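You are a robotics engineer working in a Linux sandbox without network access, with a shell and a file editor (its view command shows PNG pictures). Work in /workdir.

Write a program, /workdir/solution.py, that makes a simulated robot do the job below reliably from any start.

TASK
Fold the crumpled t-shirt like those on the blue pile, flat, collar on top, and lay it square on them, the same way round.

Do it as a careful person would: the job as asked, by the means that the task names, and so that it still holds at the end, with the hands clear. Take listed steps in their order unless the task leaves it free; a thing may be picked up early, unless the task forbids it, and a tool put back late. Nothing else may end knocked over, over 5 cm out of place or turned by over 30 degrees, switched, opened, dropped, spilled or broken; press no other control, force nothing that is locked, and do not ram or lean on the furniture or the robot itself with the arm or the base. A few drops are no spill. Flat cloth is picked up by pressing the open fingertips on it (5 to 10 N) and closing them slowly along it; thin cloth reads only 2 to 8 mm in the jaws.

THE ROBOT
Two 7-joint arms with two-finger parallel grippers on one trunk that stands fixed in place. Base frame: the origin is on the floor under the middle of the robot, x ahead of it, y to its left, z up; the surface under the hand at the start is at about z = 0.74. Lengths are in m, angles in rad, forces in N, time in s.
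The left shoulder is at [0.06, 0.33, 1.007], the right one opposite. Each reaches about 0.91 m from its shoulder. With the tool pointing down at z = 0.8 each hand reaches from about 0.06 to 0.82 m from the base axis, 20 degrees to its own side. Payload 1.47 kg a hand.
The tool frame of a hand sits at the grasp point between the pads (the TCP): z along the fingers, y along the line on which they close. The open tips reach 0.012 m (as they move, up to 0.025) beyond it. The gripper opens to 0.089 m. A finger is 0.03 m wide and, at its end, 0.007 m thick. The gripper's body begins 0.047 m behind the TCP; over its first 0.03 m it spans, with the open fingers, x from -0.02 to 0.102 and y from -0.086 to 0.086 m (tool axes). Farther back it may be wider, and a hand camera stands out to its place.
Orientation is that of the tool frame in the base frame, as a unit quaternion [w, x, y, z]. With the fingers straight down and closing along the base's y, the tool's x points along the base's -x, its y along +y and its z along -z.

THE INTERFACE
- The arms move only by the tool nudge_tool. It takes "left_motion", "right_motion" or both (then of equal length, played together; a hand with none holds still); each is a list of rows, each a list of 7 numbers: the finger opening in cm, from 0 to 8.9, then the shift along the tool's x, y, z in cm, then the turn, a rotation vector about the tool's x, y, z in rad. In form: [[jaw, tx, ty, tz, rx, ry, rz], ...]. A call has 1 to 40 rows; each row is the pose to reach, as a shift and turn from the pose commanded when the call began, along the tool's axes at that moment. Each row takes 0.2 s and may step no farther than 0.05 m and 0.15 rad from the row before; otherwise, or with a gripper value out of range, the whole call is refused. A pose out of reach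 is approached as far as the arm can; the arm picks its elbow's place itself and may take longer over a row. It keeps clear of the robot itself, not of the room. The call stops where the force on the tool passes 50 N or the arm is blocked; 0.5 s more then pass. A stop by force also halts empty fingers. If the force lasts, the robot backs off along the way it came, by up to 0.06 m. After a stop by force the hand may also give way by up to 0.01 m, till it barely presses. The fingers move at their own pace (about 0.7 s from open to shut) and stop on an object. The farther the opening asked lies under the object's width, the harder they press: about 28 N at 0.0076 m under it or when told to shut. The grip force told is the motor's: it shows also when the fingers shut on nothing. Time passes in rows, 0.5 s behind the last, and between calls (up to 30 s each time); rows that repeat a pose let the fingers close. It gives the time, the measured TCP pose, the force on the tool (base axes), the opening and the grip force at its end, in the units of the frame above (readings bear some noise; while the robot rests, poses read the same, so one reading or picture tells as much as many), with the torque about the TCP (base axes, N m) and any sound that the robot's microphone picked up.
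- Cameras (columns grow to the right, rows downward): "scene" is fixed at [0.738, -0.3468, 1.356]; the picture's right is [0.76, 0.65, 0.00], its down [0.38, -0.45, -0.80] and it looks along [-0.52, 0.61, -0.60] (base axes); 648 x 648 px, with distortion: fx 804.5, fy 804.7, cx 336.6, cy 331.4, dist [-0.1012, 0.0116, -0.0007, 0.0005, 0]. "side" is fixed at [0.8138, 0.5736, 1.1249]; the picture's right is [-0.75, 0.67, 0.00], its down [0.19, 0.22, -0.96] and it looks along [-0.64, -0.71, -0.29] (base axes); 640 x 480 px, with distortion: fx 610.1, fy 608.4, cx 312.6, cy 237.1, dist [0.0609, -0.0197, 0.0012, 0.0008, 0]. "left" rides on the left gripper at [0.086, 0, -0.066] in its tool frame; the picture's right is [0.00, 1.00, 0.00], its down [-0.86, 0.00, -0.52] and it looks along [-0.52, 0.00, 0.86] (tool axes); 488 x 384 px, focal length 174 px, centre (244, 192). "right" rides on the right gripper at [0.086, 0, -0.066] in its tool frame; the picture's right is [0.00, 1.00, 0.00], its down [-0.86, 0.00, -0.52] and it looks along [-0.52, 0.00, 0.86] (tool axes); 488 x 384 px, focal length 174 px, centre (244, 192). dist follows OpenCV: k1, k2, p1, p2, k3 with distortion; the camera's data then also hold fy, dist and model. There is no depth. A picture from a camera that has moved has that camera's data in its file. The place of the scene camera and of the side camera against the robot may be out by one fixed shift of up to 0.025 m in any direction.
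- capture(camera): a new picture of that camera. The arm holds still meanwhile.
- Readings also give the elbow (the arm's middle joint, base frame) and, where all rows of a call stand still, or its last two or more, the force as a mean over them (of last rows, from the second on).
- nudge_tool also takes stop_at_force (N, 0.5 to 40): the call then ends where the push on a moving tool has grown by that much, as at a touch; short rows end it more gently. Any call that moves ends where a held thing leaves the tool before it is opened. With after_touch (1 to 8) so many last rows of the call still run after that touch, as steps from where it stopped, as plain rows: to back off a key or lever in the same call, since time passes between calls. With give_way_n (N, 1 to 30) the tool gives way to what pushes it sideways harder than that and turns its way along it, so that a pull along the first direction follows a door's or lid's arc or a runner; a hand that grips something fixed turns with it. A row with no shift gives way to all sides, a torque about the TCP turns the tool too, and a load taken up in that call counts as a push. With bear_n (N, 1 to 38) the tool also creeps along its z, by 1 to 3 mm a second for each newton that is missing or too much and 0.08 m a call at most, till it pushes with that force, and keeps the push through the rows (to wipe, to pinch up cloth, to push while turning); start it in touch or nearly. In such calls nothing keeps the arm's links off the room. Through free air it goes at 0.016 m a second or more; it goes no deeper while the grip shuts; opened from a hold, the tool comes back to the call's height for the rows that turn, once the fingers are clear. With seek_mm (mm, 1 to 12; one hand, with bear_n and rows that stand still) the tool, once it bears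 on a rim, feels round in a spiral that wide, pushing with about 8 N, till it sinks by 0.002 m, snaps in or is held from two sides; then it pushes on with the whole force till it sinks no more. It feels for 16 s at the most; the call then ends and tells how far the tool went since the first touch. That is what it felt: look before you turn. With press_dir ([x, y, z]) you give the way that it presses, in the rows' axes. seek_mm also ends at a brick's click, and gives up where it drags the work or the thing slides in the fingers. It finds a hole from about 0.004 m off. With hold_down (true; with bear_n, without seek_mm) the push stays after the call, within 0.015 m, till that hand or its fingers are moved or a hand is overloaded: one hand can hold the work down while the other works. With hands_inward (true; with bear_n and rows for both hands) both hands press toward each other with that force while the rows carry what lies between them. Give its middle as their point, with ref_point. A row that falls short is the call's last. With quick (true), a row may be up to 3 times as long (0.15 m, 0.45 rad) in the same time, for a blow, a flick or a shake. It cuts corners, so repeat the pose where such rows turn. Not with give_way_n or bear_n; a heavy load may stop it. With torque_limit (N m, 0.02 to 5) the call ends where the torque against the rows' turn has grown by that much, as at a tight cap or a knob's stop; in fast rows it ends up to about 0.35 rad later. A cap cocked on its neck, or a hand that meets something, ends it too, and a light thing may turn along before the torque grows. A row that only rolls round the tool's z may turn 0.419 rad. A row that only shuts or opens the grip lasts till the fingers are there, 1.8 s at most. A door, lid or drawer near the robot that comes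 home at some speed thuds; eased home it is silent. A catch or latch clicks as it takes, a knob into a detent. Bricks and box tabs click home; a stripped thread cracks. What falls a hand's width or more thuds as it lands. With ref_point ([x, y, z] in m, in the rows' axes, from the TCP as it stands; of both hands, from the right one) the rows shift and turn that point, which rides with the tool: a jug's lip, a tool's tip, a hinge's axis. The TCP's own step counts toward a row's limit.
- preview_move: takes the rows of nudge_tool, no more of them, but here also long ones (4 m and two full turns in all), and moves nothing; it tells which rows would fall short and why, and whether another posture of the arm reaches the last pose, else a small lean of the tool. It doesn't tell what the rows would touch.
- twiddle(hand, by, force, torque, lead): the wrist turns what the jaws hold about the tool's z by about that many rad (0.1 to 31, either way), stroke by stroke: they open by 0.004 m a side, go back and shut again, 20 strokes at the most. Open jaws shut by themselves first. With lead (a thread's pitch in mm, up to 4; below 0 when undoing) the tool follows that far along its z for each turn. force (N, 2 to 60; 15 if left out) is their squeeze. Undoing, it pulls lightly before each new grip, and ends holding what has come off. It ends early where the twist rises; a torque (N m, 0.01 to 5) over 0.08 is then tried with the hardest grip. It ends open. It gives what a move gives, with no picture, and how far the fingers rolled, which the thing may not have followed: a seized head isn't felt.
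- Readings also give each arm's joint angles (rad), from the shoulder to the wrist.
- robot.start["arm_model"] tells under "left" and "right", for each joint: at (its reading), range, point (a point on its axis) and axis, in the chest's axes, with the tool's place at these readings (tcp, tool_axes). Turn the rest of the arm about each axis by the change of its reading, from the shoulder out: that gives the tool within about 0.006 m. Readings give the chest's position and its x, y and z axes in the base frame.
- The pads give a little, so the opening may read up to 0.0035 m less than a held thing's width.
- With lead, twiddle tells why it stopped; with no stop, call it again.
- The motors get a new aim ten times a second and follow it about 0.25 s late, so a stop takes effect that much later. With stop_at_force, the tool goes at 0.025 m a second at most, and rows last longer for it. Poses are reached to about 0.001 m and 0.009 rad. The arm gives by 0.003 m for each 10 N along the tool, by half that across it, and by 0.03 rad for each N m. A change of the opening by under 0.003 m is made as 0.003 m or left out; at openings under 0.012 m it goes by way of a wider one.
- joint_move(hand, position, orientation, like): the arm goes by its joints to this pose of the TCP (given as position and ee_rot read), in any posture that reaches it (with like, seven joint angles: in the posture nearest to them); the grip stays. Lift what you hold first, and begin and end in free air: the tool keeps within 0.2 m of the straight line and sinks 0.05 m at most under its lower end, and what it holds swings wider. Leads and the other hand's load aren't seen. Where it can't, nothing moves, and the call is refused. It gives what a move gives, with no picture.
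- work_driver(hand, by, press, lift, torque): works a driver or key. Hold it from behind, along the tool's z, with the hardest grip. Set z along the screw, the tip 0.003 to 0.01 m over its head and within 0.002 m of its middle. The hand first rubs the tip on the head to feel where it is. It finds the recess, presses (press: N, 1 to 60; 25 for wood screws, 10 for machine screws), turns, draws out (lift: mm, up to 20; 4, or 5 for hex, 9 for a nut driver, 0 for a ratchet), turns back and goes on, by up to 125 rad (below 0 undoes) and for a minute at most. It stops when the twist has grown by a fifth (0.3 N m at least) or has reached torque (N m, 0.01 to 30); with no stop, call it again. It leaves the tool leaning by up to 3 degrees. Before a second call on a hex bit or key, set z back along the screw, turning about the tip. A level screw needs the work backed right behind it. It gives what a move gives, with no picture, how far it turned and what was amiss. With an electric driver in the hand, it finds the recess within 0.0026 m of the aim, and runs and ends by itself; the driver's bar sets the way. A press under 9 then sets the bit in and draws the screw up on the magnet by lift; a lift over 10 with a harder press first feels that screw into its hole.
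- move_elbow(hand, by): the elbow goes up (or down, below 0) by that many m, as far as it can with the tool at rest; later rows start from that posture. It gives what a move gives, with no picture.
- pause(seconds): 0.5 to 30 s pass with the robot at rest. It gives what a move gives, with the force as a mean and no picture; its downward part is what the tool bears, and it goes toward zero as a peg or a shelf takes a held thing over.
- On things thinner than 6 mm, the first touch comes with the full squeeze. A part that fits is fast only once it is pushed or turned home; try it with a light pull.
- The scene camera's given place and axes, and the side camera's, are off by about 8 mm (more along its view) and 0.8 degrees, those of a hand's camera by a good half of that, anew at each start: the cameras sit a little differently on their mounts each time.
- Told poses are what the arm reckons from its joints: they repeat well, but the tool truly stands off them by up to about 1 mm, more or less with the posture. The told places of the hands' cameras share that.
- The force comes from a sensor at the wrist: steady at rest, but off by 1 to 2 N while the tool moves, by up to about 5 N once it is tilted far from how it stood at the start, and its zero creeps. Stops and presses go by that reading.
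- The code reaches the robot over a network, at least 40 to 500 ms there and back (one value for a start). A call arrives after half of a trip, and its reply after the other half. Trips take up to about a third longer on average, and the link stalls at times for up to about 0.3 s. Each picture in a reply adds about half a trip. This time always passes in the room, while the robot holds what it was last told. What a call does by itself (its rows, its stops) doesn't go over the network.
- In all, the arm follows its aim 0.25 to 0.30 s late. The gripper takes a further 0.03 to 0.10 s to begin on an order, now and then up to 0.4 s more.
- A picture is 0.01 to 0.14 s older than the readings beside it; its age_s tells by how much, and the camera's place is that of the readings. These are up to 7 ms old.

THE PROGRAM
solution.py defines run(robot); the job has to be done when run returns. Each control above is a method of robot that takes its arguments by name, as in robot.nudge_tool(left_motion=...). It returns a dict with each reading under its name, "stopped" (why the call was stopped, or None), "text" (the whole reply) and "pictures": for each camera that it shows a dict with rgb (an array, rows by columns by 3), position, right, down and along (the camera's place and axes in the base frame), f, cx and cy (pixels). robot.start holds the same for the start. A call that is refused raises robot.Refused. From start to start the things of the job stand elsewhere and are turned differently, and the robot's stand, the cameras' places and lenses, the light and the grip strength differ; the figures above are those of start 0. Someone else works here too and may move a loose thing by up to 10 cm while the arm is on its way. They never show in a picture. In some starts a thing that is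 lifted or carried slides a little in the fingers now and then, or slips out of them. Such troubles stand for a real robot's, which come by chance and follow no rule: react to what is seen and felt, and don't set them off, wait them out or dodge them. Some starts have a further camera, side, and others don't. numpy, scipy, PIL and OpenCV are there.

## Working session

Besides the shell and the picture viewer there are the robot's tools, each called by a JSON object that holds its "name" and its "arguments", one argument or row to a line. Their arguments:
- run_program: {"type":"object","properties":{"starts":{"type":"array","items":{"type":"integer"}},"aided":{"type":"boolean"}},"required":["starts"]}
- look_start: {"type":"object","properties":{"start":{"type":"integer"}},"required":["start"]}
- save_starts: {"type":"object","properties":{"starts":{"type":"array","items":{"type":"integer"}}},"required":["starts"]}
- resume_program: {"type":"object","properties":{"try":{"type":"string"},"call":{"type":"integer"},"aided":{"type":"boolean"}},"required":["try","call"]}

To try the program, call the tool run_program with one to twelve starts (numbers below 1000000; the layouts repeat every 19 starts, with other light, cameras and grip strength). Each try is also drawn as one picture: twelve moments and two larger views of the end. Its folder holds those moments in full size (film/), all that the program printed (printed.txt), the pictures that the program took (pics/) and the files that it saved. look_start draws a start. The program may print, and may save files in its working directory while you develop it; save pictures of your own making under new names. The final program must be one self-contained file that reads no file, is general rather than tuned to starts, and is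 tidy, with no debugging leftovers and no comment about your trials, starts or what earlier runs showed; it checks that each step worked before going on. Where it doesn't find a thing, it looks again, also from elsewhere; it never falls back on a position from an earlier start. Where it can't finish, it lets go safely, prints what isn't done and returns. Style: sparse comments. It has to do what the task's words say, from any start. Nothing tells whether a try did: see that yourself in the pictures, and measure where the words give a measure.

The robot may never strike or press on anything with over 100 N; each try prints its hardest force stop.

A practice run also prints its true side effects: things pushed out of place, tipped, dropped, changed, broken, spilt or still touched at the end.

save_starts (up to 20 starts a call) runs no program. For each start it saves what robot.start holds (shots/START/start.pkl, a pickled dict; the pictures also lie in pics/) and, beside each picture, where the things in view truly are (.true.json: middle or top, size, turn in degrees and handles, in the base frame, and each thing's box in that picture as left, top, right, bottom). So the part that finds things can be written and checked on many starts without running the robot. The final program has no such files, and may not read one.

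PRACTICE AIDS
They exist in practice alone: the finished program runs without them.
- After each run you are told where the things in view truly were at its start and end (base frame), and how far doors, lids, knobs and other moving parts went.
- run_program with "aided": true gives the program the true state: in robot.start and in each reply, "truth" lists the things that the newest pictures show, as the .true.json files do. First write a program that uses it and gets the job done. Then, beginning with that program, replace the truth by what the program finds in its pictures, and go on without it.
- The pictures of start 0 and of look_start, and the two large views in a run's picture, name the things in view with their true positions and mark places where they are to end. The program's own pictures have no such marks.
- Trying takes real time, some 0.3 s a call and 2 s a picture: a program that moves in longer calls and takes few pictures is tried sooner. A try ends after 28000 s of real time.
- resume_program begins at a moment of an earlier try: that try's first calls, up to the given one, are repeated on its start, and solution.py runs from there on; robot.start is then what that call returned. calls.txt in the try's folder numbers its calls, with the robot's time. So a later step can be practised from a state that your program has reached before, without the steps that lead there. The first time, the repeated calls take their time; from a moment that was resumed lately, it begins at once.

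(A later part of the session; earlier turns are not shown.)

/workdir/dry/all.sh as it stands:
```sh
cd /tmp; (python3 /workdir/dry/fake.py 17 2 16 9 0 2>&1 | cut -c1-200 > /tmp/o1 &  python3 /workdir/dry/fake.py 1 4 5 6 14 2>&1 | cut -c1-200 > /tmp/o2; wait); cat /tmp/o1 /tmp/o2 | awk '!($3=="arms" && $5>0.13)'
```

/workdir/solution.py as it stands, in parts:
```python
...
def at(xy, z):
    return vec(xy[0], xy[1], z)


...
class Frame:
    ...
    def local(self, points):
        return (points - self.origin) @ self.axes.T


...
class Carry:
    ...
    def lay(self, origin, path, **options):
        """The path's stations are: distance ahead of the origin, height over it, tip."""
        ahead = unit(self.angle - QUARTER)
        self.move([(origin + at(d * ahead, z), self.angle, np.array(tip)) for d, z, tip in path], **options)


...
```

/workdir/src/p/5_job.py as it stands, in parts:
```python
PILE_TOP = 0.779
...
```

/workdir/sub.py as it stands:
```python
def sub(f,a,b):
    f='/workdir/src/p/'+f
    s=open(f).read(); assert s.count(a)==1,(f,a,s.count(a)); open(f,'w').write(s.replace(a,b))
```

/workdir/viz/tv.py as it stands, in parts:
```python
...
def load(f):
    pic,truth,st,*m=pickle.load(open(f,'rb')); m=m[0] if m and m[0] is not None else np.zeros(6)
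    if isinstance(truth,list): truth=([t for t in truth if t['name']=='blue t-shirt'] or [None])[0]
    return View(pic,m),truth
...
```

```bash
cd /workdir && cat src/p/5_job.py
```

```text
PILE_TOP = 0.779
DIAGONAL = 0.66
CREEP = 0.035  # A shirt on the pile runs ahead by about this share of the way that the pile is slid.
PATIENCE = 900
SQUARE = vec((1, 1), (-1, 1), (-1, -1), (1, -1))


class Job:
    def __init__(self, robot):
        self.hands = Hands(robot)
        self.failures = Trouble, robot.Refused, ValueError
        self.pile = self.home = None
        self.right_end = -np.inf
        self.shirt_y = 0.0
        self.slid = self.stacked = False
        self.hangs = self.spreads = self.troubles = 0

    # Looking

    def survey(self):
        hands = self.hands
        self.rest(LEFT)
        for y in (0.0, -0.3, -0.55):
            view = hands.view(RIGHT, hands.pose(RIGHT, vec(0.28, y, 1.32), tool(0, 0.4)))
            box = self.lone_pile(view)
            if box and box.frame.origin[1] > y - 0.45:
                break
        if not box:
            raise Trouble("no pile of folded shirts found")
        self.pile = box.frame
        self.measure_table(view)
        self.calibrate(view, box.outline)
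        self.measure_table(view)
        box = self.lone_pile(self.view_pile()) or box
        self.pile = self.home = Frame(box.frame.origin, box.frame.angle + np.pi * (box.notch(-1) > box.notch(1) + 0.004))
        self.shape, self.size = self.pile.local(box.outline), vec(box.length, box.width) + 0.007
        return True

    def lone_pile(self, view):
        boxes = [Oblong(outline, 0.0) for outline in outlines(view.cloth(PILE_TOP - 0.01), 0.07)]
        boxes = [box for box in boxes if box.fill > 0.88 and view.emblem(box.outline, PILE_TOP)[1] > 0.001]
        return max(boxes, key=lambda box: box.fill, default=None)

    def measure_table(self, view):
        wood = outlines(cv2.morphologyEx(view.wood(), cv2.MORPH_OPEN, disc(5)))
        if not wood:
            raise Trouble("no table found")
        table = resampled(cv2.convexHull(wood[0].astype(np.float32))[:, 0])[0]
        offset = table - self.pile.origin
        self.near = np.median(table[(offset[:, 0] < 0) & (np.abs(offset[:, 1] - 0.2) < 0.3), 0])
        self.right_end = self.hands.wall = table[np.abs(offset[:, 0]) < 0.1, 1].min()

    def calibrate(self, view, outline):
        hands = self.hands
        mark = at(view.emblem(outline, PILE_TOP)[0], PILE_TOP)
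        window = mark[:2] + 0.09 * SQUARE
        sightings = [(view, view.pixel(mark))]
        slant = 0.9 if norm(mark[:2] - hands.arms[RIGHT].shoulder[:2]) > 0.435 else -0.45
        for distance, yaw, tilt, aside in ((0.5, 0, 0.17, 0.2), (0.3, 0, slant, 0), (0.22, 0, 0.17, 0),
                                           (0.32, 1.0, 0.17, 0.1), (0.32, -1.0, 0.17, -0.1)):
            target = mark + at(aside * unit(yaw + QUARTER), 0)
            view = hands.view(RIGHT, hands.aim(RIGHT, target, distance, tool(yaw, tilt)))
            spot, size = view.emblem(window, PILE_TOP)
            if size > 0.001:
                sightings.append((view, view.pixel(at(spot, PILE_TOP))))
        mount, mark = calibrate(sightings, mark)
        if max(norm(view.pixel(mark) - pixel) for view, pixel in sightings) < 2:
            hands.mounts[RIGHT] = mount

    def view_pile(self):
        self.rest(LEFT)
        return self.hands.view(RIGHT, self.hands.aim(RIGHT, at(self.pile.origin, PILE_TOP), 0.46, tool(-QUARTER, 0.17)))

    def pile_outline(self, view, z):
        return max(outlines(view.cloth(z), 0.05), key=lambda o: depth_in(o, [self.pile.origin])[0], default=None)

    def find_pile(self):
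        """Whether the pile is to be seen clearly; if not, it is taken to lie where it was left."""
        for _ in range(3):
            expected = self.pile
            outline = self.pile_outline(self.view_pile(), PILE_TOP + (0.01 if self.stacked else -0.01))
            fit = outline is not None and Fit(outline, self.shape, expected.angle + np.arange(-0.6, 0.61, 0.05))
            if fit and fit.agrees() > 0.45:
                unmoved = norm(fit.frame.origin - expected.origin) < 0.035
                self.pile = Frame(expected.origin, fit.frame.angle) if unmoved and self.stacked else fit.frame
                self.home = self.home if self.slid else self.pile
                if unmoved:
                    return True
        return False

    def lies_neatly(self):
        """Whether the shirt keeps within the pile's edges, with its print upright in the middle."""
        view = self.view_pile()
        outline = self.pile_outline(view, PILE_TOP + 0.025)
        if outline is None or view.emblem(outline, PILE_TOP)[1] < 0.0025:
            return False
        beyond = np.abs(self.pile.local(outline)).max(0) - self.size / 2
        mark = view.lettering(outline, PILE_TOP + 0.025, self.pile.angle + np.pi)
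        astray = np.abs(self.pile.local(mark.origin) - (self.size[0] / 2 - EMBLEM[0], 0))
        askew = abs(wrap(mark.angle - self.pile.angle - np.pi))
        return max(*beyond, *astray) < 0.023 and askew < 0.12

    def rest(self, hand):
        if hand == LEFT:
            self.hands.travel(LEFT, vec(0.27, 0.7, 1.2), tool(0.5))
        else:
            self.hands.travel(RIGHT, vec(0.45, max(-0.4, self.right_end + 0.25), 1.2), tool())

    def beside_pile(self, view, z=TABLE + 0.004):
        """The outline of the cloth that lies on the table apart from the pile."""
        corners = self.pile.world((self.size / 2 + 0.012) * SQUARE)
        shadow = view.eye[:2] + (corners - view.eye[:2]) * (view.eye[2] - z) / (view.eye[2] - PILE_TOP)
        hull = cv2.convexHull(np.vstack([corners, shadow]).astype(np.float32))[:, 0]
        cloth = view.cloth(z) & (1 - filled(hull)) & (GRID[..., 0] > self.near - 0.05)
        found = outlines(cv2.morphologyEx(cloth, cv2.MORPH_OPEN, disc(2)), 0.008)
        return found[0] if found else None

    def find_shirt(self):
        hands = self.hands
        self.rest(LEFT)
        for y in (self.shirt_y, 0.1, -0.4):
            place = vec(self.near + 0.07, np.clip(y, max(-0.4, self.right_end + 0.45), 0.1), 1.32)
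            view = hands.view(RIGHT, hands.pose(RIGHT, place, tool(0, 0.4)))
            outline = self.beside_pile(view)
            if outline is not None:
                self.shirt_y = middle(outline)[1]
                break
        return view, outline

    def look_closely(self, spot, distance):
        self.rest(LEFT)
        view = self.hands.view(RIGHT, self.hands.aim(RIGHT, at(spot, TABLE), distance, tool(0, 0.17)))
        outline = self.beside_pile(view)
        if outline is None:
            raise Trouble("the shirt has gone")
        return view, outline

    # Taking hold and letting go

    def pinch_pose(self, hand, spot, yaw, z):
        """A pose just over the cloth with both fingertips at one height, as near to yaw as can be."""
        arm, options = self.hands.arms[hand], []
        for swing in np.arange(0, 1.5, 0.15):
            for tilt in np.arange(-0.7, 0.71, 0.05):
                R = tool(yaw + np.clip(wrap(arm.bearing(spot) - yaw, QUARTER), -swing, swing), tilt)
                p = at(spot, z + 0.011 + 0.015 * abs(np.sin(tilt))) - FINGERTIP * R[:, 2]
                cramp = max(arm.inward(p - arm.HAND * R[:, 2]) - 1.27, 0)
                options.append((100 * arm.strain(p, R) + 30 * cramp + swing + abs(tilt), p, R))
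        return min(options, key=lambda option: option[0])[1:]

    def pinch(self, spots, gap=4.0, press=6, z=TABLE):
        hands = self.hands
        poses = {hand: self.pinch_pose(hand, spot, yaw, z) for hand, (spot, yaw) in spots.items()}
        for hand in sorted(spots, reverse=True):
            hands.travel(hand, *hands.pose(hand, poses[hand][0] + (0, 0, 0.17), poses[hand][1]))
        for gap in (gap, gap + 1.5):
            hands.follow({hand: [(p + (0, 0, 0.05), R)] for hand, (p, R) in poses.items()}, 0.04, jaw=gap)
            hands.go(poses, 0.025)
            if not hands.reached(poses, 0.02):
                raise Trouble("a hand didn't get to the cloth")
            hands.grip(spots, gap, 0.65 * gap, 0.33 * gap, 0, bear_n=press)
            if all(map(hands.holds, spots)):
                return
            self.release(spots)
        raise Trouble("a pinch caught no cloth")

    def take(self, left, right, then, **options):
        """Pinches both ends of a line that is to be turned to the angle then."""
        angle, spots, flips = QUARTER + wrap(heading(left - right) - QUARTER), {}, {}
        if norm(left - right) < 0.22:
            raise Trouble("the hands would be too close to each other")
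        for hand, spot in zip(HANDS, (left, right)):
            bearing = self.hands.arms[hand].bearing(spot)
            flips[hand] = min((0, -np.pi), key=lambda f: abs(angle + f - bearing) + abs(then + f + 0.3 * SIDE[hand]))
            spots[hand] = spot, angle + flips[hand]
        self.pinch(spots, **options)
        return Carry(self.hands, flips)

    def release(self, which=HANDS, gap=3.0):
        hands = self.hands
        hands.grip(which, gap)
        ways = {}
        for hand in which:
            p, R = hands.position(hand) - 0.04 * hands.rotation(hand)[:, 2], hands.rotation(hand)
            ways[hand] = [(p, R), hands.pose(hand, p + (0, 0, 0.12), R)]
        hands.follow(ways, 0.05)

    def slide_pile(self, y):
        """Pushes the pile along the table with the open fingers of the right hand; tells if it is then seen."""
        seen = self.find_pile()
        for _ in range(3):
            if abs(y - self.pile.origin[1]) < 0.02:
                break
            self.push(vec(self.home.origin[0], y))
            seen = self.find_pile()
        return seen

    def push(self, goal):
        hands, arm = self.hands, self.hands.arms[RIGHT]
        way = np.sign(goal[1] - self.pile.origin[1])
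        behind = vec(-0.005, way * (self.size[1] / 2 + 0.013))
        first, last = self.pile.origin - behind - (0, way * (0.06 if self.stacked else 0.035)), goal - behind
        facing = 1 if first[1] < self.right_end + 0.125 else -way

        def pose(spot, height):
            options = []
            for lean in np.arange(0, 0.5, 0.02):
                R = tool(facing * QUARTER, facing * (0.08 * way + lean * np.sign(spot[1] - arm.shoulder[1])))
                p = at(spot, TABLE + height + 0.015 * abs(R[2, 0])) - 0.012 * R[:, 2]
                options.append((round(arm.strain(p, R), 3), lean, p, R))
            return min(options, key=lambda option: option[:2])[2:]

        hands.travel(RIGHT, *pose(first, 0.2))
        hands.follow({RIGHT: [pose(first, 0.06)]}, 0.04, jaw=OPEN)
        hands.follow({RIGHT: [pose(first, 0.012)]}, 0.025)
        self.slid, stalls = True, 0
        while stalls < 4:
            here = hands.position(RIGHT)[:2]
            spots = np.linspace(here + (0, 0.01 * way), here + (last - here) * min(1, 0.15 / norm(last - here)), 4)
            hands.follow({RIGHT: [pose(spot, 0.002 + 0.001 * stalls) for spot in spots]}, 0.02, stop_at_force=15)
            spot = hands.position(RIGHT)[:2] + 0.012 * hands.rotation(RIGHT)[:2, 2]
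            stalls = stalls + 1 if way * (hands.position(RIGHT)[1] - here[1]) < 0.008 else 0
            if way * (last[1] - spot[1]) < 0.006:
                break
        self.pile = Frame(spot + behind, self.pile.angle)
        hands.follow({RIGHT: [pose(spot - (0, 0.03 * way), 0.012), pose(spot - (0, 0.04 * way), 0.18)]})

    # Untangling

    def reaches(self, hand, spot, most=0.82):
        arm = self.hands.arms[hand]
        return spot[0] > self.near + 0.005 and arm.inward(spot) < 1.33 and norm(spot - arm.shoulder[:2]) < most

    def first_in_reach(self, spots, preferred):
        for spot in spots:
            for hand in (preferred, OTHER[preferred]):
                if self.reaches(hand, spot, 0.79):
                    return hand, spot
        raise Trouble("the shirt is out of reach")

    def loose_end(self, outline):
        """A hand, and the place and yaw at which it is to take a heap by the end that points away from the pile."""
        outline = self.look_closely(middle(outline), 0.55)[1]
        m, away = cv2.moments(outline.astype(np.float32)), heading(middle(outline) - self.pile.origin)
        axis = np.arctan2(2 * m["mu11"], m["mu20"] - m["mu02"]) / 2
        frame = Frame(middle(outline), away + wrap(axis - away, QUARTER))
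        local, inset = frame.local(outline), 0.022 + 0.01 * (self.troubles % 3)
        ends = frame.world(local[np.argsort(3 * np.abs(local[:, 1] - 0.02) - local[:, 0])] - (inset, 0))
        ends = *ends[depth_in(outline, ends) > 0.005], frame.origin
        return *self.first_in_reach(ends, RIGHT), wrap(frame.angle - QUARTER, QUARTER)

    def trailing_corner(self, outline, face):
        """The nearest corner of a shirt that was drawn out, as a rule a cuff, and the hand that lays it face down."""
        points = resampled(outline)[0]
        before, after = np.roll(points, 10, 0), np.roll(points, -10, 0)
        inward = (after - before)[:, ::-1] * (-1, 1)
        inward /= np.linalg.norm(inward, axis=1)[:, None] + 1e-9
        sharpness = np.sum(((before + after) / 2 - points) * inward, 1)
        order = np.argsort(points @ unit((0, 0.3, -0.3)[self.troubles % 3]) - 2 * sharpness)
        spots = np.maximum((points + 0.033 * inward)[order], (self.near + 0.015, -np.inf))
        spots = *spots[depth_in(outline, spots) > 0.012], middle(outline)
        return self.first_in_reach(spots, LEFT if face * (spots[0] - spots[-1])[1] < 0 else RIGHT)

    def spying(self, hand, target, swing):
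        """A level look at target from the hand's own side, with the camera beside the fingers."""
        R = tool(-SIDE[hand] * (QUARTER + swing), QUARTER) @ turn([0, 0, -SIDE[hand] * QUARTER])
        return target - R @ (0.3 * vec(-0.17, 0, 0.985) + CAMERA), R

    def hang(self, hand):
        hands = self.hands
        top = vec(max(self.near + 0.17, 0.46), 0.08 * SIDE[hand], 1.68)
        if hand == LEFT:
            top[1] = max(top[1], self.right_end + 0.64)
        R = tool(-0.4 * SIDE[hand])
        p = hands.position(hand)
        hands.follow({hand: [hands.pose(hand, at(p, max(p[2], 0.9)), hands.rotation(hand)),
                             hands.pose(hand, at((p + top) / 2, max(p[2], 1.15)), R)]})
        hands.follow({hand: [hands.pose(hand, at(top, z), R) for z in (1.35, 1.5, 1.68)]}, 0.05)
        if not hands.holds(hand):
            raise Trouble("the shirt slipped from the hand")
        hands.travel(OTHER[hand], *self.spying(OTHER[hand], at(top, 0.94), -0.25))
        hands.wait(1.5)

    def lowest_point(self, hand):
        """Where the shirt in the other hand hangs lowest, from two views of this hand's camera."""
        hands = self.hands
        top = hands.position(OTHER[hand])
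        tip, sightings = at(top, 0.94), []
        for _ in range(3):
            rays = []
            for swing in (-0.25, 0.35):
                pose = self.spying(hand, at(tip, max(tip[2], 0.94)), swing)
                if norm(pose[0] - hands.position(hand)) > 0.01:
                    hands.go({hand: pose}, 0.08, jaw=OPEN)
                view = hands.view(hand)
                rays.append((view.eye, view.lowest(top)))
            (a, u), (b, v) = rays
            if u is None or v is None:
                tip = at(top, 1.22)
                continue
            s, t = np.linalg.lstsq(np.c_[u, -v], b - a, rcond=None)[0]
            found = (a + s * u + b + t * v) / 2
            if norm(found[:2] - top[:2]) < 0.2 and found[2] < top[2] - 0.3:
                doubt = norm(a + s * u - b - t * v) + 0.15 * abs(found[2] - a[2])
                tip = found
                sightings.append((doubt, *tip))
                if doubt < 0.018:
                    break
        if not sightings:
            raise Trouble("the hanging shirt's lowest corner is not to be made out")
        return vec(*min(sightings)[1:])

    def catch(self, hand, by_corner):
        hands = self.hands
        R = tool(-1.4 * SIDE[hand], 1.45)
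        for depth in (0.025 if by_corner else 0.015, 0.025, 0.035):
            tip = self.lowest_point(hand)
            p = at(tip, max(tip[2] + depth, 0.88))
            hands.go({hand: (p - 0.12 * R[:, 2], R)}, 0.11, jaw=OPEN)
            hands.go({hand: (p + 0.005 * R[:, 2], R)}, 0.03)
            hands.grip([hand], 0)
            if hands.holds(hand):
                return norm(hands.position(LEFT) - hands.position(RIGHT))
            hands.go({hand: (p - 0.15 * R[:, 2], R)}, 0.05, jaw=OPEN)
        raise Trouble("the hanging shirt's lowest corner wasn't caught")

    def untangle(self, hand, spot, yaw=0.0, by_corner=False, **options):
        """Hangs the shirt between two opposite corners and draws it out on the table."""
        hands = self.hands
        self.rest(OTHER[hand])
        self.pinch({hand: (spot, yaw)}, **options)
        self.hangs, self.spreads, self.stacked = self.hangs + 1, 0, False
        self.shirt_y = max(0.0, self.pile.origin[1] + (0.48 if hand == LEFT and by_corner else 0.54))
        origin = vec(min(self.near + 0.54, 0.79 - 0.2 * self.shirt_y), self.shirt_y, TABLE)
        for last in (False, True):
            self.hang(hand)
            span = self.catch(OTHER[hand], by_corner and not last)
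            carry = Carry(hands, {LEFT: -np.pi, RIGHT: 0})
            done = last or (by_corner and span > DIAGONAL)
            carry.half = max(span / 2 - 0.05 if done else span / 3, 0.115)
            carry.centre, carry.angle = origin + (-0.33, 0, 0.54), QUARTER
            hands.go(carry.poses(carry.centre, QUARTER, (0, 0)), 0.045)
            if done:
                break
            self.release([hand], OPEN)
            self.rest(hand)
            hand = OTHER[hand]
        carry.half = span / 2
        carry.lay(origin, [(-0.48, 0.48, -0.4), (-0.46, 0.44, -0.4), (-0.33, 0.36, -0.2), (-0.21, 0.25, 0),
                           (-0.11, 0.14, 0), (-0.04, 0.06, 0), (0, 0.025, 0)])
        self.release(gap=5.0)

    # Folding

    def shoulders(self, outline, face):
        """The wearer's right and left shoulder, if they lie open and the hands can take them uncrossed."""
        shirt = Shirt(outline)
        left, right = (shirt.shoulder(-face * SIDE[hand]) for hand in HANDS)
        if (shirt.shows_collar() and left is not None and right is not None and left[1] > right[1] + 0.03
                and self.reaches(LEFT, left) and self.reaches(RIGHT, right)):
            return left, right
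        return None

    def spread(self, left, right):
        """Hangs the shirt by its shoulders and lays it down on its back."""
        self.spreads += 1
        carry = self.take(left, right, QUARTER, press=10)
        self.shirt_y = max(0.0, self.pile.origin[1] + 0.47)
        end = vec(min(self.near + 0.56, 0.80 - 0.3 * self.shirt_y), self.shirt_y, TABLE)
        run = end[0] - self.near - 0.04
        carry.move([(at(carry.centre, TABLE + 0.28), carry.angle, 0.0), (end + (0.08 - run, 0, 0.65), QUARTER, 0.0)])
        carry.tighten(0.015)
        carry.lay(end, [(-run, 0.62, 0), (0.01 - run, run + 0.02, 0), (-0.25, 0.27, 0), (-0.1, 0.11, 0), (0, 0.02, -0.3)])
        self.release()
        return end[:2] + (SHOULDER[0] - EMBLEM[0], 0)

    def waist(self, spot, sag):
        """Where to pinch both sides of the shirt that lies on its back, for the fold across it."""
        view, outline = self.look_closely(spot - (0.08, 0), 0.52)
        frame = view.lettering(outline, TABLE + 0.004, np.pi)
        frame = Frame(frame.origin, np.pi + 0.5 * wrap(frame.angle - np.pi))
        down, across = frame.local(resampled(outline, 0.004)[0]).T
        row = self.size[0] - EMBLEM[0] - 0.008 - sag
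        sides = [side * across[(np.abs(down - row) < 0.02) & (side * across > 0.1)] for side in (-1, 1)]
        if min(map(len, sides)) < 5 or sum(map(np.median, sides)) < 2 * HALF_WIDTH - 0.07:
            raise Trouble("the shirt doesn't lie flat")
        return [frame(row, side * (np.median(edge) - 0.016)) for side, edge in zip((-1, 1), sides)]

    def halve(self, spot, sag):
        """Lifts the shirt by its waist and lays it down with the lower half underneath."""
        carry = self.take(*self.waist(spot, sag), QUARTER, gap=4.5, press=10)
        self.shirt_y = self.bench_y() + 0.44
        fold = vec(self.near + 0.05, self.shirt_y, TABLE)
        carry.move([(carry.centre + (0.08, 0, 0.2), carry.angle, 0.0),
                    (vec(fold[0] + 0.36, carry.centre[1], TABLE + 0.42), QUARTER, 0.0),
                    (fold + (0.41, 0, 0.40), QUARTER, 0.0)])
        carry.tighten(0.025)
        carry.lay(fold, [(0.41, 0.375, 0), (0.27, 0.265, 0), (0.13, 0.14, 0), (0.04, 0.05, 0.2), (0, 0.02, 0.3)])
        self.release()
        return fold[:2] + (self.size[0] - EMBLEM[0], 0)

    def bench_y(self):
        """Where both hands reach over the pile, and over the shirt beside it."""
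        return min(-0.10 - 0.65 * (self.near - 0.18), self.home.origin[1] + 0.56)

    def halved_frame(self, spot):
        """The frame of the shirt folded in half, and how far down its fold lies, and how aslant."""
        view, outline = self.look_closely(spot - (0, 0.06), 0.5)
        frame = view.lettering(outline, TABLE + 0.008, np.pi)
        down, across = frame.local(resampled(outline, 0.004)[0]).T
        fold = (down > 0.1) & (np.abs(across) < 0.17)
        if np.count_nonzero(fold) < 40:
            raise Trouble("the fold is not to be seen")
        slope, below = np.polyfit(across[fold], down[fold], 1)
        if abs(slope) > 0.06 or not -0.018 < EMBLEM[0] + below - self.size[0] < 0.007:
            raise Trouble("the fold across the shirt is out of true")
        frame = Frame(frame.origin, frame.angle - slope / 2)
        return Frame(frame.world(-EMBLEM), frame.angle), EMBLEM[0] + below, slope

    def stack(self, spot):
        """Lifts the halved shirt by the line of one side fold and lowers it onto the pile in an S."""
        self.halved_frame(spot)
        if not self.slide_pile(self.bench_y()):
            raise Trouble("the pile is not to be seen clearly")
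        frame, length, slant = self.halved_frame(spot)
        width, pile = self.size[1] - 0.005, self.pile
        low = length + slant * width / 4 - 0.013
        high = np.clip(2 * length - LENGTH + slant * width + 0.055, 0.06, low - 0.225)
        angle = pile.angle + np.pi
        line = [frame(down, width / 2 + 0.005) for down in (low, high)]
        carry = self.take(*line, angle, z=TABLE + 0.002, gap=6.5, press=10)
        lead = vec(0, CREEP * (pile.origin[1] - self.home.origin[1]))
        edge = at(pile(length / 2 + 0.003 - (low + high) / 2, width / 2 + 0.012) + lead, PILE_TOP)
        apart = vec(-0.35, 0.35)
        carry.move([(carry.centre + (0, 0.06, 0.25), carry.angle, 0.0),
                    (at(carry.centre, PILE_TOP + 0.53), angle, apart),
                    (edge + at(-0.2 * pile.axes[1], 0.53), angle, apart)])
        carry.tighten(0.012)
        self.hands.wait(1.0)
        carry.lay(edge, [(-0.19, 0.50, apart), (-0.055, 0.38, apart), (0.03, 0.29, apart), (0, 0.255, apart),
                         (-0.15, 0.13, apart), (0.045 - width, 0.05, (-0.1, 0.35)), (-width, 0.02, (0, 0.35))])
        self.release()
        self.stacked = True

    # The whole job

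    def put_down(self):
        """Lowers whatever a hand still holds onto the table beside the pile, and lets go."""
        hands = self.hands
        holders = [hand for hand in HANDS if hands.holds(hand)]
        if len(holders) == 2:
            lower = min(holders, key=lambda hand: hands.position(hand)[2])
            slack = hands.position(OTHER[lower]) - hands.position(lower)
            hands.go({lower: (hands.position(lower) + 0.03 * slack / norm(slack), hands.rotation(lower))}, 0.03)
            holders.remove(lower)
        free = [hand for hand in HANDS if hand not in holders]
        hands.jaws.update({hand: 0 for hand in holders})
        self.release(free, 5.0)
        for hand in free:
            self.rest(hand)
        for hand in holders:
            self.shirt_y = max(0.0, self.pile.origin[1] + 0.45)
            p, R = hands.position(hand), tool(hands.arms[hand].bearing(vec(0.5, self.shirt_y)))
            place = vec(self.near + 0.22, self.shirt_y)
            hands.go({hand: hands.pose(hand, at(p, max(p[2], 1.3)), hands.rotation(hand))}, 0.045)
            hands.travel(hand, *hands.pose(hand, at(place, 1.45), R))
            hands.follow({hand: [hands.pose(hand, at(place, 1.0), R), hands.pose(hand, at(place + (0.1, 0), 0.86), R)]})
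            self.release([hand], 5.0)
            self.rest(hand)
```

```bash
cd /workdir && cat src/p/6_run.py src/p/dev.py src/p/e12.py
```

```text
    def recover(self, trouble):
        print("Trouble:", trouble)
        self.troubles += 1
        for _ in range(3):
            try:
                self.hands.wait(0.5)
                return self.put_down()
            except self.failures as again:
                print("Trouble in letting go:", again)

    def advance(self):
        """Takes the shirt a stage further; True once it has been folded onto the pile."""
        park = max(-0.25, self.right_end + 0.27)
        if self.pile.origin[1] > park + 0.03:
            self.slide_pile(min(park, self.home.origin[1]))
        view, outline = (None, None) if self.stacked else self.find_shirt()
        if outline is None:
            corner = self.pile.world(0.028 - self.size / 2)
            self.untangle(RIGHT, self.pile.origin if self.troubles % 2 else corner, z=PILE_TOP + 0.02, press=10)
            return False
        face = 1 if view.emblem(outline, TABLE)[1] > 0.001 else -1
        if area(outline) < 0.075:
            self.untangle(*self.loose_end(outline), by_corner=self.hangs == 0)
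        elif shoulders := self.spreads < 3 and self.shoulders(outline, face):
            # Held by the back of its shoulders, the shirt's front sags a little.
            self.stack(self.halve(self.spread(*shoulders), sag=0.009 if face < 0 else 0.0))
            return True
        else:
            self.untangle(*self.trailing_corner(outline, face), by_corner=True, press=10)
        return False

    def persist(self, step, times):
        for _ in range(times):
            try:
                if step():
                    return True
            except self.failures as trouble:
                self.recover(trouble)
        return False

    def bring_pile_home(self):
        self.slide_pile(self.home.origin[1])
        return norm(self.pile.origin - self.home.origin) < 0.035

    def work(self):
        """Does the job, and tells what is left undone."""
        if not self.persist(self.survey, 2):
            return ["the pile of folded shirts wasn't found, so the shirt isn't folded"]
        for _ in range(4):
            folded = self.persist(self.advance, 12)
            home = self.persist(self.bring_pile_home, 2)
            neat = folded and self.persist(self.lies_neatly, 1)
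            if neat or not folded or self.hands.state["time"] > PATIENCE:
                break
            self.troubles = 0
        checks = ((folded, "the shirt isn't folded"), (neat, "the shirt doesn't lie square on the pile"),
                  (home, "the pile isn't back in its place"))
        return [fault for passed, fault in checks if not passed]


def run(robot):
    job = Job(robot)
    undone = job.work()
    for hand in HANDS:
        job.persist(lambda: job.rest(hand), 1)
    print("Not done: " + "; ".join(undone) + "." if undone else "The shirt lies folded on the pile.")

# ---------------------------------------------------------------- dev harness
import os, time, pickle, sys, traceback
LOGF = open('log.txt', 'a')
def log(*a):
    print(*[np.round(x, 3).tolist() if isinstance(x, (np.ndarray, float, np.floating)) else x for x in a], file=LOGF, flush=True)
class Spy:
    def __init__(s, robot):
        s.r = robot; s.start = dict(robot.start); s.Refused = robot.Refused; s.n = 0; s.t0 = time.time(); s.truth = robot.start.get('truth'); s.tag = ''
        if 'arm_model' not in s.start: s.start['arm_model'] = pickle.load(open('/workdir/shots/0/start.pkl', 'rb'))['arm_model']
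        s.st = s.start
    def __getattr__(s, name):
        def call(**k):
            f = sys._getframe(1); names = []
            while f and len(names) < 9:
                if f.f_code.co_name not in ('play', 'follow', 'go', 'view', 'call', 'move', 'run', 'grip', 'wait', 'travel', 'attempt', 'work') and f.f_code.co_filename == call.__code__.co_filename: names.append(f.f_code.co_name)
                f = f.f_back
            who = '<'.join(names[:3])
            try: r = getattr(s.r, name)(**k)
            except s.Refused as e: log('REFUSED', name, who, str(e)[:200]); raise
            s.n += 1
            if name == 'capture':
                s.truth = r.get('truth'); cam = k['camera']
                pickle.dump((r['pictures'][cam], s.truth, {a: b for a, b in s.st.items() if a not in ('pictures', 'text', 'arm_model')}, getattr(s, 'mounts', {}).get(cam)), open(f'cap_{s.n:03d}_{cam}_{s.tag or (names + ['top'])[0]}.pkl', 'wb'))
                log(f'#{s.n} capture {cam} {who}')
                for t in s.truth or []:
                    if t['name'] == 'blue t-shirt': log('     truth', t['own_corners'], t['neck'], t['lies_open'], t['top_z'], t.get('size'), t.get('yaw'))
                    elif 'folded' in t['name'] and t['centre'][2] > 0.76: log('     pile', t['centre'], t['yaw'])
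                return r
            if name == 'preview_move': log('   preview', r['text'][:200]); return r
            opts = {a: b for a, b in k.items() if 'motion' not in a and a not in ('position', 'orientation', 'like')}
            rows = len(k.get('left_motion') or k.get('right_motion') or [])
            log(f"#{s.n} t={r['time']} real={time.time()-s.t0:.0f} {name[:5]}{rows} {who} {opts}", 'STOP ' + r['stopped'][:110] if r['stopped'] else '')
            for h in HANDS:
                m = k.get(h + '_motion')
                if m or k.get('hand') == h:
                    R0 = Rotation.from_quat(np.roll(s.st[h + '_ee_rot'], -1)).as_matrix()
                    goal = np.array(s.st[h + '_position']) + R0 @ np.array(m[-1][1:4]) / 100 if m else np.array(k.get('position', r[h + '_position']))
                    e = norm(goal - r[h + '_position'])
                    log('    ', h, np.array(r[h + '_position']), f'ERR={e:.3f}' if e > 0.012 and not r['stopped'] and 'bear_n' not in k else '', 'F', r[h + '_contact_force'], 'jaw', r[h + '_opening'], np.round(r[h + '_joint angles'], 1).tolist())
            s.st = r
            return r
        return call
def start_number(robot):
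    d = os.getcwd()
    import re; return int(re.search(r'start(\d+)', d)[1]) if 'start' in d else robot.sid
def restore(job, run, sid):
    import re
    line = [l for l in open(f'/workdir/runs/{run}_start{sid}/log.txt') if l.startswith('SURVEY')][0]
    v = [float(x) for x in re.findall(r'-?\d+\.?\d*(?:e-?\d+)?', line)]
    job.near, job.right_end, job.size = v[0], v[1], vec(*v[2:4]); job.hands.wall = v[1]
    job.pile = job.home = Frame(v[4:6], v[6]); job.hands.mounts[RIGHT] = vec(*v[7:13]) / 1000
    import glob
    pic, *_ = pickle.load(open(sorted(glob.glob(f'/workdir/runs/{run}_start{sid}/cap_*_view_pile.pkl'))[0], 'rb'))
    job.shape = job.pile.local(job.lone_pile(View(pic, job.hands.mounts[RIGHT])).outline)
    job.untouched = False
def shirt_truth(spy):
    return [t for t in spy.truth if t['name'] == 'blue t-shirt'][0]
class Enough(BaseException): pass
def neat_numbers(job, view):
    outline = job.pile_outline(view, PILE_TOP + 0.025); L = job.pile.local(outline)
    mark = view.lettering(outline, PILE_TOP + 0.025, job.pile.angle + np.pi)
    return ('beyond far,left', L.max(0) - job.size / 2, 'near,right', -L.min(0) - job.size / 2, 'print', job.pile.local(mark.origin) - (job.size[0] / 2 - EMBLEM[0], 0),
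            wrap(mark.angle - job.pile.angle - np.pi), round(view.emblem(outline, PILE_TOP)[1], 4))
def harness(robot, limit):
    spy = Spy(robot); job = Job(spy); spy.mounts = job.hands.mounts; hands = job.hands
    def wrap_(name, tag=None, after=None, before=None):
        o = getattr(job, name)
        def attempt(*a, **k):
            if before: before(*a)
            old = spy.tag; spy.tag = tag or old
            try: r = o(*a, **k)
            finally: spy.tag = old
            if after: after(r, *a)
            return r
        setattr(job, name, attempt)
    last = {}
    def timeup(*a):
        log('ADVANCE', hands.state['time'])
        if hands.state['time'] > limit: raise Enough
    wrap_('survey', after=lambda r: log('SURVEY', job.near, job.right_end, job.size, job.home.origin, job.home.angle, hands.mounts[RIGHT] * 1000))
    wrap_('view_pile', after=lambda r: last.update(view=r))
    wrap_('find_shirt', 'open'); wrap_('waist', 'flat'); wrap_('advance', before=timeup)
    wrap_('halved_frame', 'half', lambda r, *a: log('HALF', r[1], r[2]))
    wrap_('stack', after=lambda r, *a: log('STACKED', hands.state['time']))
    wrap_('find_pile', 'pile', lambda r: log('PILE', r, job.pile.origin, job.pile.angle))
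    wrap_('catch', after=lambda r, *a: log('SPAN', r))
    def judged(r, *a):
        try: log('NEAT', r, *neat_numbers(job, last['view']))
        except Exception as e: log('NEAT', r, repr(e))
    wrap_('lies_neatly', 'end', judged)
    wrap_('recover', before=lambda t: log('TROUBLE', repr(t)[:160], [f.name for f in traceback.extract_tb(t.__traceback__) if f.name != 'attempt'][1:6]))
    job.EXTRA = None
    return spy, job, hands
def run(robot):
    sid = start_number(robot); k = (sid // 19) % 12
    spy, job, hands = harness(robot, 480)
    judge = job.lies_neatly; n = [0]
    def forced():
        n[0] += 1; verdict = judge()
        for tag, way in (('endL', 1), ('endR', -1)):
            spy.tag = tag
            hands.view(RIGHT, hands.aim(RIGHT, at(job.pile(-0.17 * way, 0.15 * way), PILE_TOP), 0.42, tool(-QUARTER, 0.17)))
        spy.tag = ''
        return verdict and (n[0] > 1 or hands.state['time'] > 330)
    job.lies_neatly = forced
    try:
        undone = job.work(); log('UNDONE', undone)
        job.rest(RIGHT)
    except Enough: log('ENOUGH')
    except Exception: log('FAIL', traceback.format_exc()[-400:])
```

```bash
cd /workdir && cat viz/end.py && N=2 RES=0.00145 python3 viz/end.py 022 end 4 | cut -c1-220; ls runs | tail -15; ls runs/022_start2080 | head -20
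```

```text
# end.py RUN TAG cols : packets over the pile's true rectangle
import sys; sys.path.insert(0,'/workdir/viz')
from tv import *
run,tag,cols=sys.argv[1:4]; T=[]; res=float(os.environ.get('RES',0.0012))
for d in dirs(run):
    for f in sorted(glob.glob(d+f'/cap_*_{tag}.pkl'))[-int(os.environ.get('N',1)):]:
        v,t=load(f); tr=pickle.load(open(f,'rb'))[1] or []
        P=[x for x in tr if 'folded' in x['name'] and x['centre'][2]>0.76]
        if not P:
            import re
            L=[l for l in open(d+'/log.txt').read().split('#'+str(int(f.split('cap_')[-1][:3]))+' capture')[0].split('\n') if l.startswith('     pile')]
            x=[float(a) for a in re.findall(r'-?\d+\.?\d*',L[-1])]; P=[dict(centre=x[:3],yaw=x[3])]
        fr=Frame(P[0]['centre'],np.radians(P[0]['yaw']+90))
        k=Tile(v,fr.origin,0.24,0.2,res,float(os.environ.get('Z',0.792))); k.truth(t)
        S=vec((1,1),(-1,1),(-1,-1),(1,-1))
        k.poly(fr.world(S*(0.186,0.143)),(255,255,0)); k.poly(fr.world(S*(0.211,0.168)),(255,0,0))
        k.title(d.split('start')[-1]+' #'+f.split('cap_')[-1][:3]); T.append(k)
        if t:
            c=fr.local(np.array(t['corners'])[:,:2]); print(d[-4:],'corners',np.round(c*100,1).tolist(),'neck',np.round(100*fr.local(np.array(t['neck'][:2])),1),'top',t['top_z'],'open',t['lies_open'],[k for k in t if k not in('name','centre','corners','top_z','own_corners','lies_open','neck','box')])
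mosaic(T,int(cols),'/workdir/viz/a.png')
2060 corners [[-17.0, 14.2], [-17.7, -15.2], [15.2, -15.2], [14.3, 13.6]] neck [16.5 -1.8] top 0.826 open 0.31 []
2060 corners [[-18.2, 10.9], [-17.3, -15.3], [14.4, -16.1], [13.7, 14.4]] neck [16.7 -0.7] top 0.823 open 0.31 []
2080 corners [[-15.2, 15.1], [-17.5, -15.6], [14.6, -16.1], [14.0, 13.9]] neck [16.3 -1.5] top 0.826 open 0.3 []
2107 corners [[-17.1, 16.5], [-16.9, -13.7], [14.7, -14.3], [13.6, 15.5]] neck [16.1 -1.3] top 0.815 open 0.31 []
2125 corners [[-17.3, 16.2], [-17.2, -15.5], [15.3, -13.9], [12.9, 13.9]] neck [16.4 -0.4] top 0.815 open 0.31 []
2142 corners [[-17.1, 13.4], [-17.6, -14.9], [15.1, -15.2], [13.7, 14.9]] neck [16.7 -2. ] top 0.82 open 0.3 []
2147 corners [[-19.0, 10.7], [-18.9, -15.0], [15.0, -13.7], [14.8, 15.0]] neck [17.4 -0.6] top 0.822 open 0.31 []
2172 corners [[-16.3, 16.1], [-17.9, -15.2], [16.2, -13.2], [13.8, 15.2]] neck [17.2 -2.1] top 0.82 open 0.32 []
2198 corners [[-17.4, 12.2], [-17.7, -14.9], [14.7, -14.9], [13.7, 14.1]] neck [16.4 -0.5] top 0.818 open 0.29 []
2198 corners [[-17.1, 16.3], [-18.2, -14.2], [14.8, -15.6], [14.9, 14.0]] neck [17. -1.] top 0.824 open 0.31 []
2208 corners [[-19.2, 9.9], [-17.9, -14.4], [14.9, -14.4], [12.9, 13.2]] neck [16.1 -0.9] top 0.843 open 0.29 []
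2208 corners [[-16.6, 15.9], [-17.3, -13.8], [14.9, -14.9], [13.7, 14.9]] neck [16.2 -1.9] top 0.812 open 0.31 []
2224 corners [[-18.6, 12.6], [-17.5, -14.4], [15.1, -14.5], [13.6, 15.4]] neck [16.5 -1.2] top 0.821 open 0.31 []
2257 corners [[-16.8, 15.7], [-17.9, -14.8], [15.0, -15.1], [12.9, 15.6]] neck [16.3 -2. ] top 0.822 open 0.31 []
2257 corners [[-16.8, 13.8], [-17.1, -14.9], [15.6, -15.1], [13.9, 15.5]] neck [17.  -1.1] top 0.82 open 0.3 []
2266 corners [[-17.8, 12.4], [-18.3, -13.9], [14.4, -14.4], [12.9, 12.9]] neck [15.8  0.3] top 0.826 open 0.29 []
021_start2012
021_start2021
021_start2036
022_start2060
022_start2080
022_start2107
022_start2125
022_start2142
022_start2147
022_start2172
022_start2198
022_start2208
022_start2224
022_start2257
022_start2266
calls.txt
cap_003_right_survey.pkl
cap_005_right_survey.pkl
cap_007_right_survey.pkl
cap_009_right_calibrate.pkl
cap_011_right_calibrate.pkl
cap_013_right_calibrate.pkl
cap_015_right_calibrate.pkl
cap_017_right_calibrate.pkl
cap_019_right_view_pile.pkl
cap_021_right_open.pkl
cap_023_right_look_closely.pkl
cap_032_left_lowest_point.pkl
cap_034_left_lowest_point.pkl
cap_044_right_open.pkl
cap_057_right_flat.pkl
cap_070_right_half.pkl
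cap_077_right_open.pkl
cap_090_right_flat.pkl
cap_103_right_half.pkl
```

```bash
cd /workdir && grep -h "NEAT" runs/022_*/log.txt | cut -c1-200; grep -n "agrees" src/p/[1-6]_*.py; python3 - <<'E'
import pickle,glob
f=sorted(glob.glob('/workdir/runs/022_start2080/cap_*_end.pkl'))[0]
p,t,s,m=pickle.load(open(f,'rb'))
for x in t: print(x)
E
```

```text
NEAT True beyond far,left [-0.011, 0.003] near,right [0.003, 0.017] print [-0.002, -0.021] -0.035 0.005
NEAT True beyond far,left [-0.007, -0.005] near,right [0.014, 0.021] print [0.0, -0.018] 0.015 0.005
NEAT True beyond far,left [-0.013, 0.007] near,right [-0.001, 0.017] print [-0.004, -0.019] -0.015 0.005
NEAT False beyond far,left [-0.011, 0.027] near,right [-0.002, -0.003] print [0.0, 0.003] -0.01 0.005
NEAT False beyond far,left [-0.016, 0.016] near,right [0.006, 0.022] print [-0.007, -0.024] -0.035 0.005
NEAT True beyond far,left [-0.008, -0.004] near,right [0.001, 0.02] print [-0.002, -0.019] -0.01 0.005
NEAT True beyond far,left [-0.004, 0.005] near,right [0.019, 0.012] print [0.001, -0.005] -0.025 0.004
NEAT True beyond far,left [-0.003, 0.012] near,right [0.002, 0.02] print [0.005, -0.018] -0.015 0.005
NEAT True beyond far,left [-0.009, 0.002] near,right [-0.005, 0.007] print [0.001, -0.007] -0.02 0.004
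NEAT True beyond far,left [-0.007, 0.015] near,right [0.001, 0.015] print [0.003, -0.015] -0.05 0.004
NEAT False beyond far,left [-0.013, -0.012] near,right [0.027, 0.009] print [-0.003, -0.011] -0.01 0.005
NEAT True beyond far,left [-0.014, 0.007] near,right [-0.002, 0.021] print [-0.009, -0.015] -0.03 0.005
NEAT True beyond far,left [-0.01, 0.006] near,right [0.022, 0.008] print [-0.003, -0.008] -0.015 0.005
NEAT True beyond far,left [-0.008, 0.013] near,right [-0.001, 0.014] print [-0.003, -0.017] -0.01 0.005
NEAT True beyond far,left [-0.005, 0.004] near,right [-0.007, 0.011] print [0.002, -0.011] -0.01 0.005
NEAT True beyond far,left [-0.016, 0.001] near,right [0.019, 0.01] print [-0.002, -0.009] -0.015 0.005
src/p/3_shirt.py:10:    """A pattern, laid where its edge agrees best with an outline."""
src/p/3_shirt.py:54:    def agrees(self, down=(-1, 1), across=(-1, 1), within=0.012):
src/p/3_shirt.py:73:        return self.agrees((-0.01, 0.05), (-0.16, 0.16)) > 0.7 and self.score(self.frame) > 120
src/p/5_job.py:83:            if fit and fit.agrees() > 0.45:
{'name': 'blue t-shirt', 'centre': [0.43, -0.783, 0.791], 'corners': [[0.294, -0.631, 0.809], [0.277, -0.938, 0.791], [0.598, -0.937, 0.787], [0.587, -0.638, 0.799]], 'top_z': 0.826, 'own_corners': [[0.564, -0.74, 0.781], [0.569, -0.853, 0.78], [0.467, -0.749, 0.79], [0.485, -0.804, 0.783]], 'lies_open': 0.3, 'neck': [0.612, -0.791, 0.781]}
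{'name': 'folded blue t-shirt', 'centre': [0.449, -0.779, 0.769], 'size': [0.286, 0.372, 0.02], 'yaw': -89.0, 'tilt': 0, 'foot_top_z': [0.76, 0.779]}
{'name': 'folded blue t-shirt', 'centre': [0.466, -0.776, 0.749], 'size': [0.286, 0.372, 0.02], 'yaw': -91.0, 'tilt': 0, 'foot_top_z': [0.736, 0.762]}
```

View /workdir/viz/a.png

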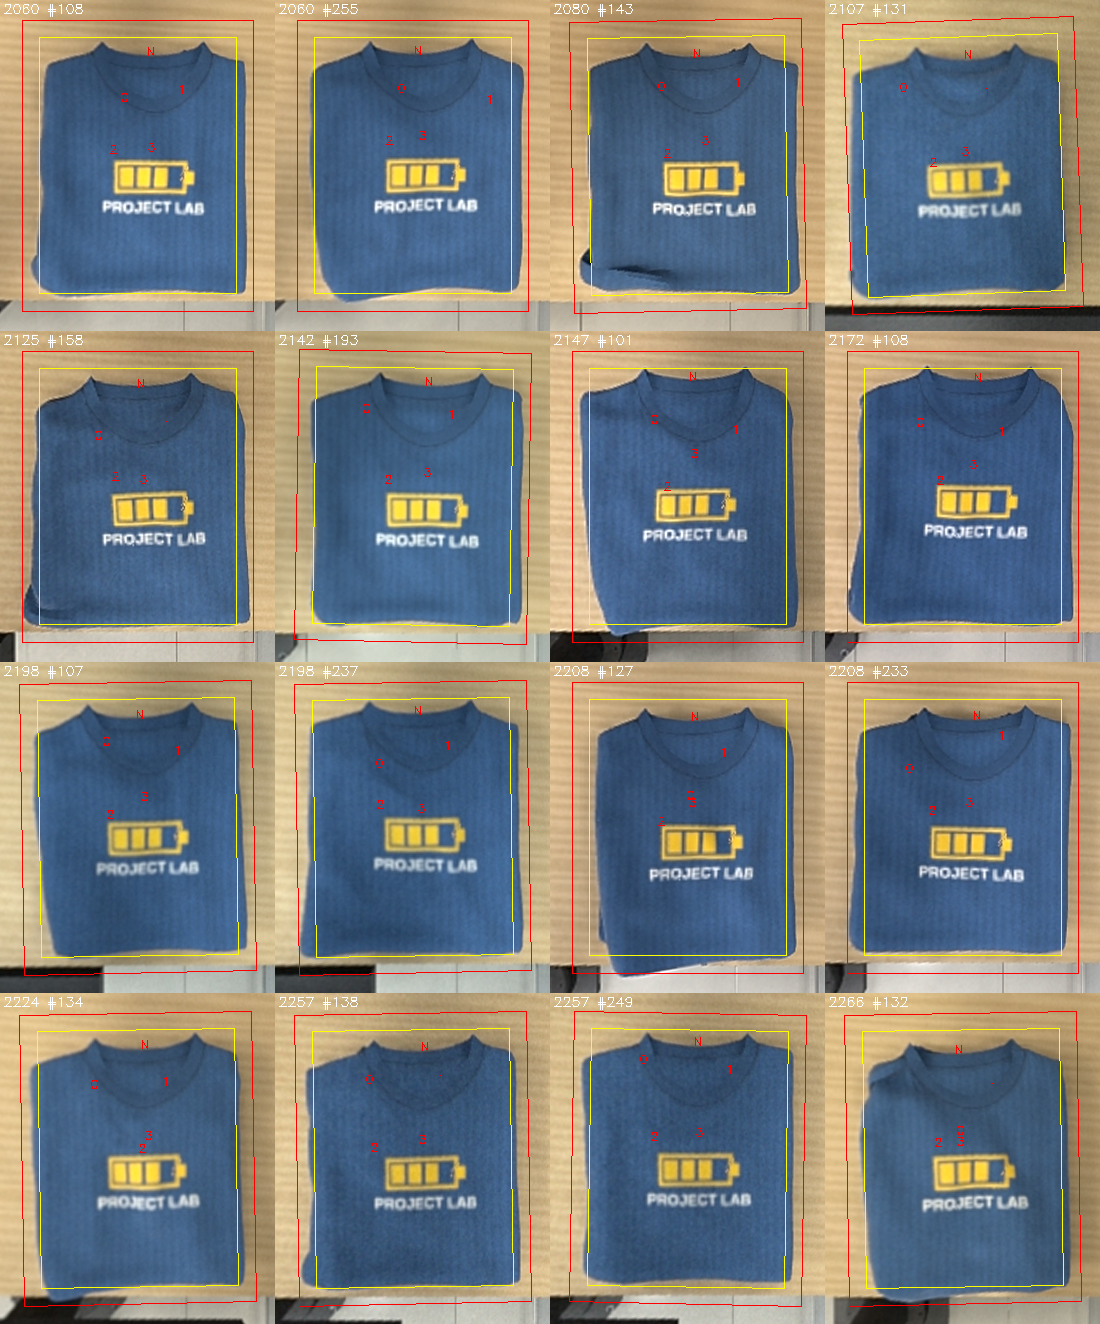

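```bash
cd /workdir && cp -r src/p src/p_022 && PYTHONPATH=/workdir python3 - <<'E'
from sub import sub
sub('5_job.py', """        beyond = np.abs(self.pile.local(outline)).max(0) - self.size / 2
""", """        local = self.pile.local(outline)
        beyond, wider = np.abs(local).max(0) - self.size / 2, np.ptp(local[:, 1]) - self.size[1]
""")
sub('5_job.py', "return max(*beyond, *astray) < 0.023 and askew < 0.12", "return max(*beyond, *astray) < 0.025 and wider < 0.028 and askew < 0.12")
sub('5_job.py', "        edge = at(pile(length / 2 + 0.003 - (low + high) / 2, width / 2 + 0.012) + lead, PILE_TOP)",
 "        edge = at(pile(length / 2 + 0.003 - (low + high) / 2, width / 2) + lead, PILE_TOP)")
sub('5_job.py', """        carry.lay(edge, [(-0.19, 0.50, apart), (-0.055, 0.38, apart), (0.03, 0.29, apart), (0, 0.255, apart),
                         (-0.15, 0.13, apart), (0.045 - width, 0.05, (-0.1, 0.35)), (-width, 0.02, (0, 0.35))])
""", """        carry.lay(edge, [(-0.192, 0.50, apart), (-0.057, 0.38, apart), (0.033, 0.281, apart), (0.003, 0.246, apart),
                         (-0.138, 0.126, apart), (0.063 - width, 0.05, (-0.1, 0.35)), (0.018 - width, 0.02, (0, 0.35))])
""")
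E
sh build.sh e12 && sh dry/all.sh 2>&1 | tail -12; sh build.sh; python3 -m pyflakes solution.py 2>&1 | head; wc -l solution.py; awk 'length>125' solution.py; python3 -c "print([l+19*(120+l) for l in range(12)])"
```

```text
== 1 [ 0.45 -0.27] time 399 calls 206
== 4 [ 0.55 -0.57] time 416 calls 212
   126 release:746<untangle:905 short right 0.015 [0.46, -0.25, 1.44] [0.2, 0.4, 0.3, -0.0, -0.4, 2.2, -1.4]
== 5 [ 0.55 -0.27] time 502 calls 253
   57 untangle:902<advance:1059 drift left 1.378 [0.42, 0.52, 1.3] [0.8, 0.0, -1.4, 1.0, 0.0, 2.0, -2.1]
   58 lay:557<untangle:909 drift left 2.33 [0.75, 0.57, 0.78] [2.4, -1.2, -2.3, 1.1, -0.9, 1.0, -1.5]
   59 release:741<untangle:911 drift left 2.33 [0.75, 0.57, 0.78] [2.4, -1.2, -2.3, 1.1, -0.9, 1.0, -1.5]
   60 release:746<untangle:911 drift left 2.297 [0.74, 0.57, 0.82] [2.3, -1.1, -2.3, 1.2, -0.9, 1.0, -1.5]
== 6 [ 0.5  -0.62] time 423 calls 216
   128 release:746<untangle:905 short right 0.015 [0.46, -0.25, 1.44] [0.2, 0.4, 0.4, -0.0, -0.5, 2.2, -1.4]
== 14 [ 0.5  -0.67] time 425 calls 216
   128 release:746<untangle:905 short right 0.015 [0.46, -0.25, 1.44] [0.2, 0.4, 0.5, -0.0, -0.5, 2.2, -1.4]
python3.13: No module named pyflakes
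1096 solution.py
[2280, 2300, 2320, 2340, 2360, 2380, 2400, 2420, 2440, 2460, 2480, 2500]
```

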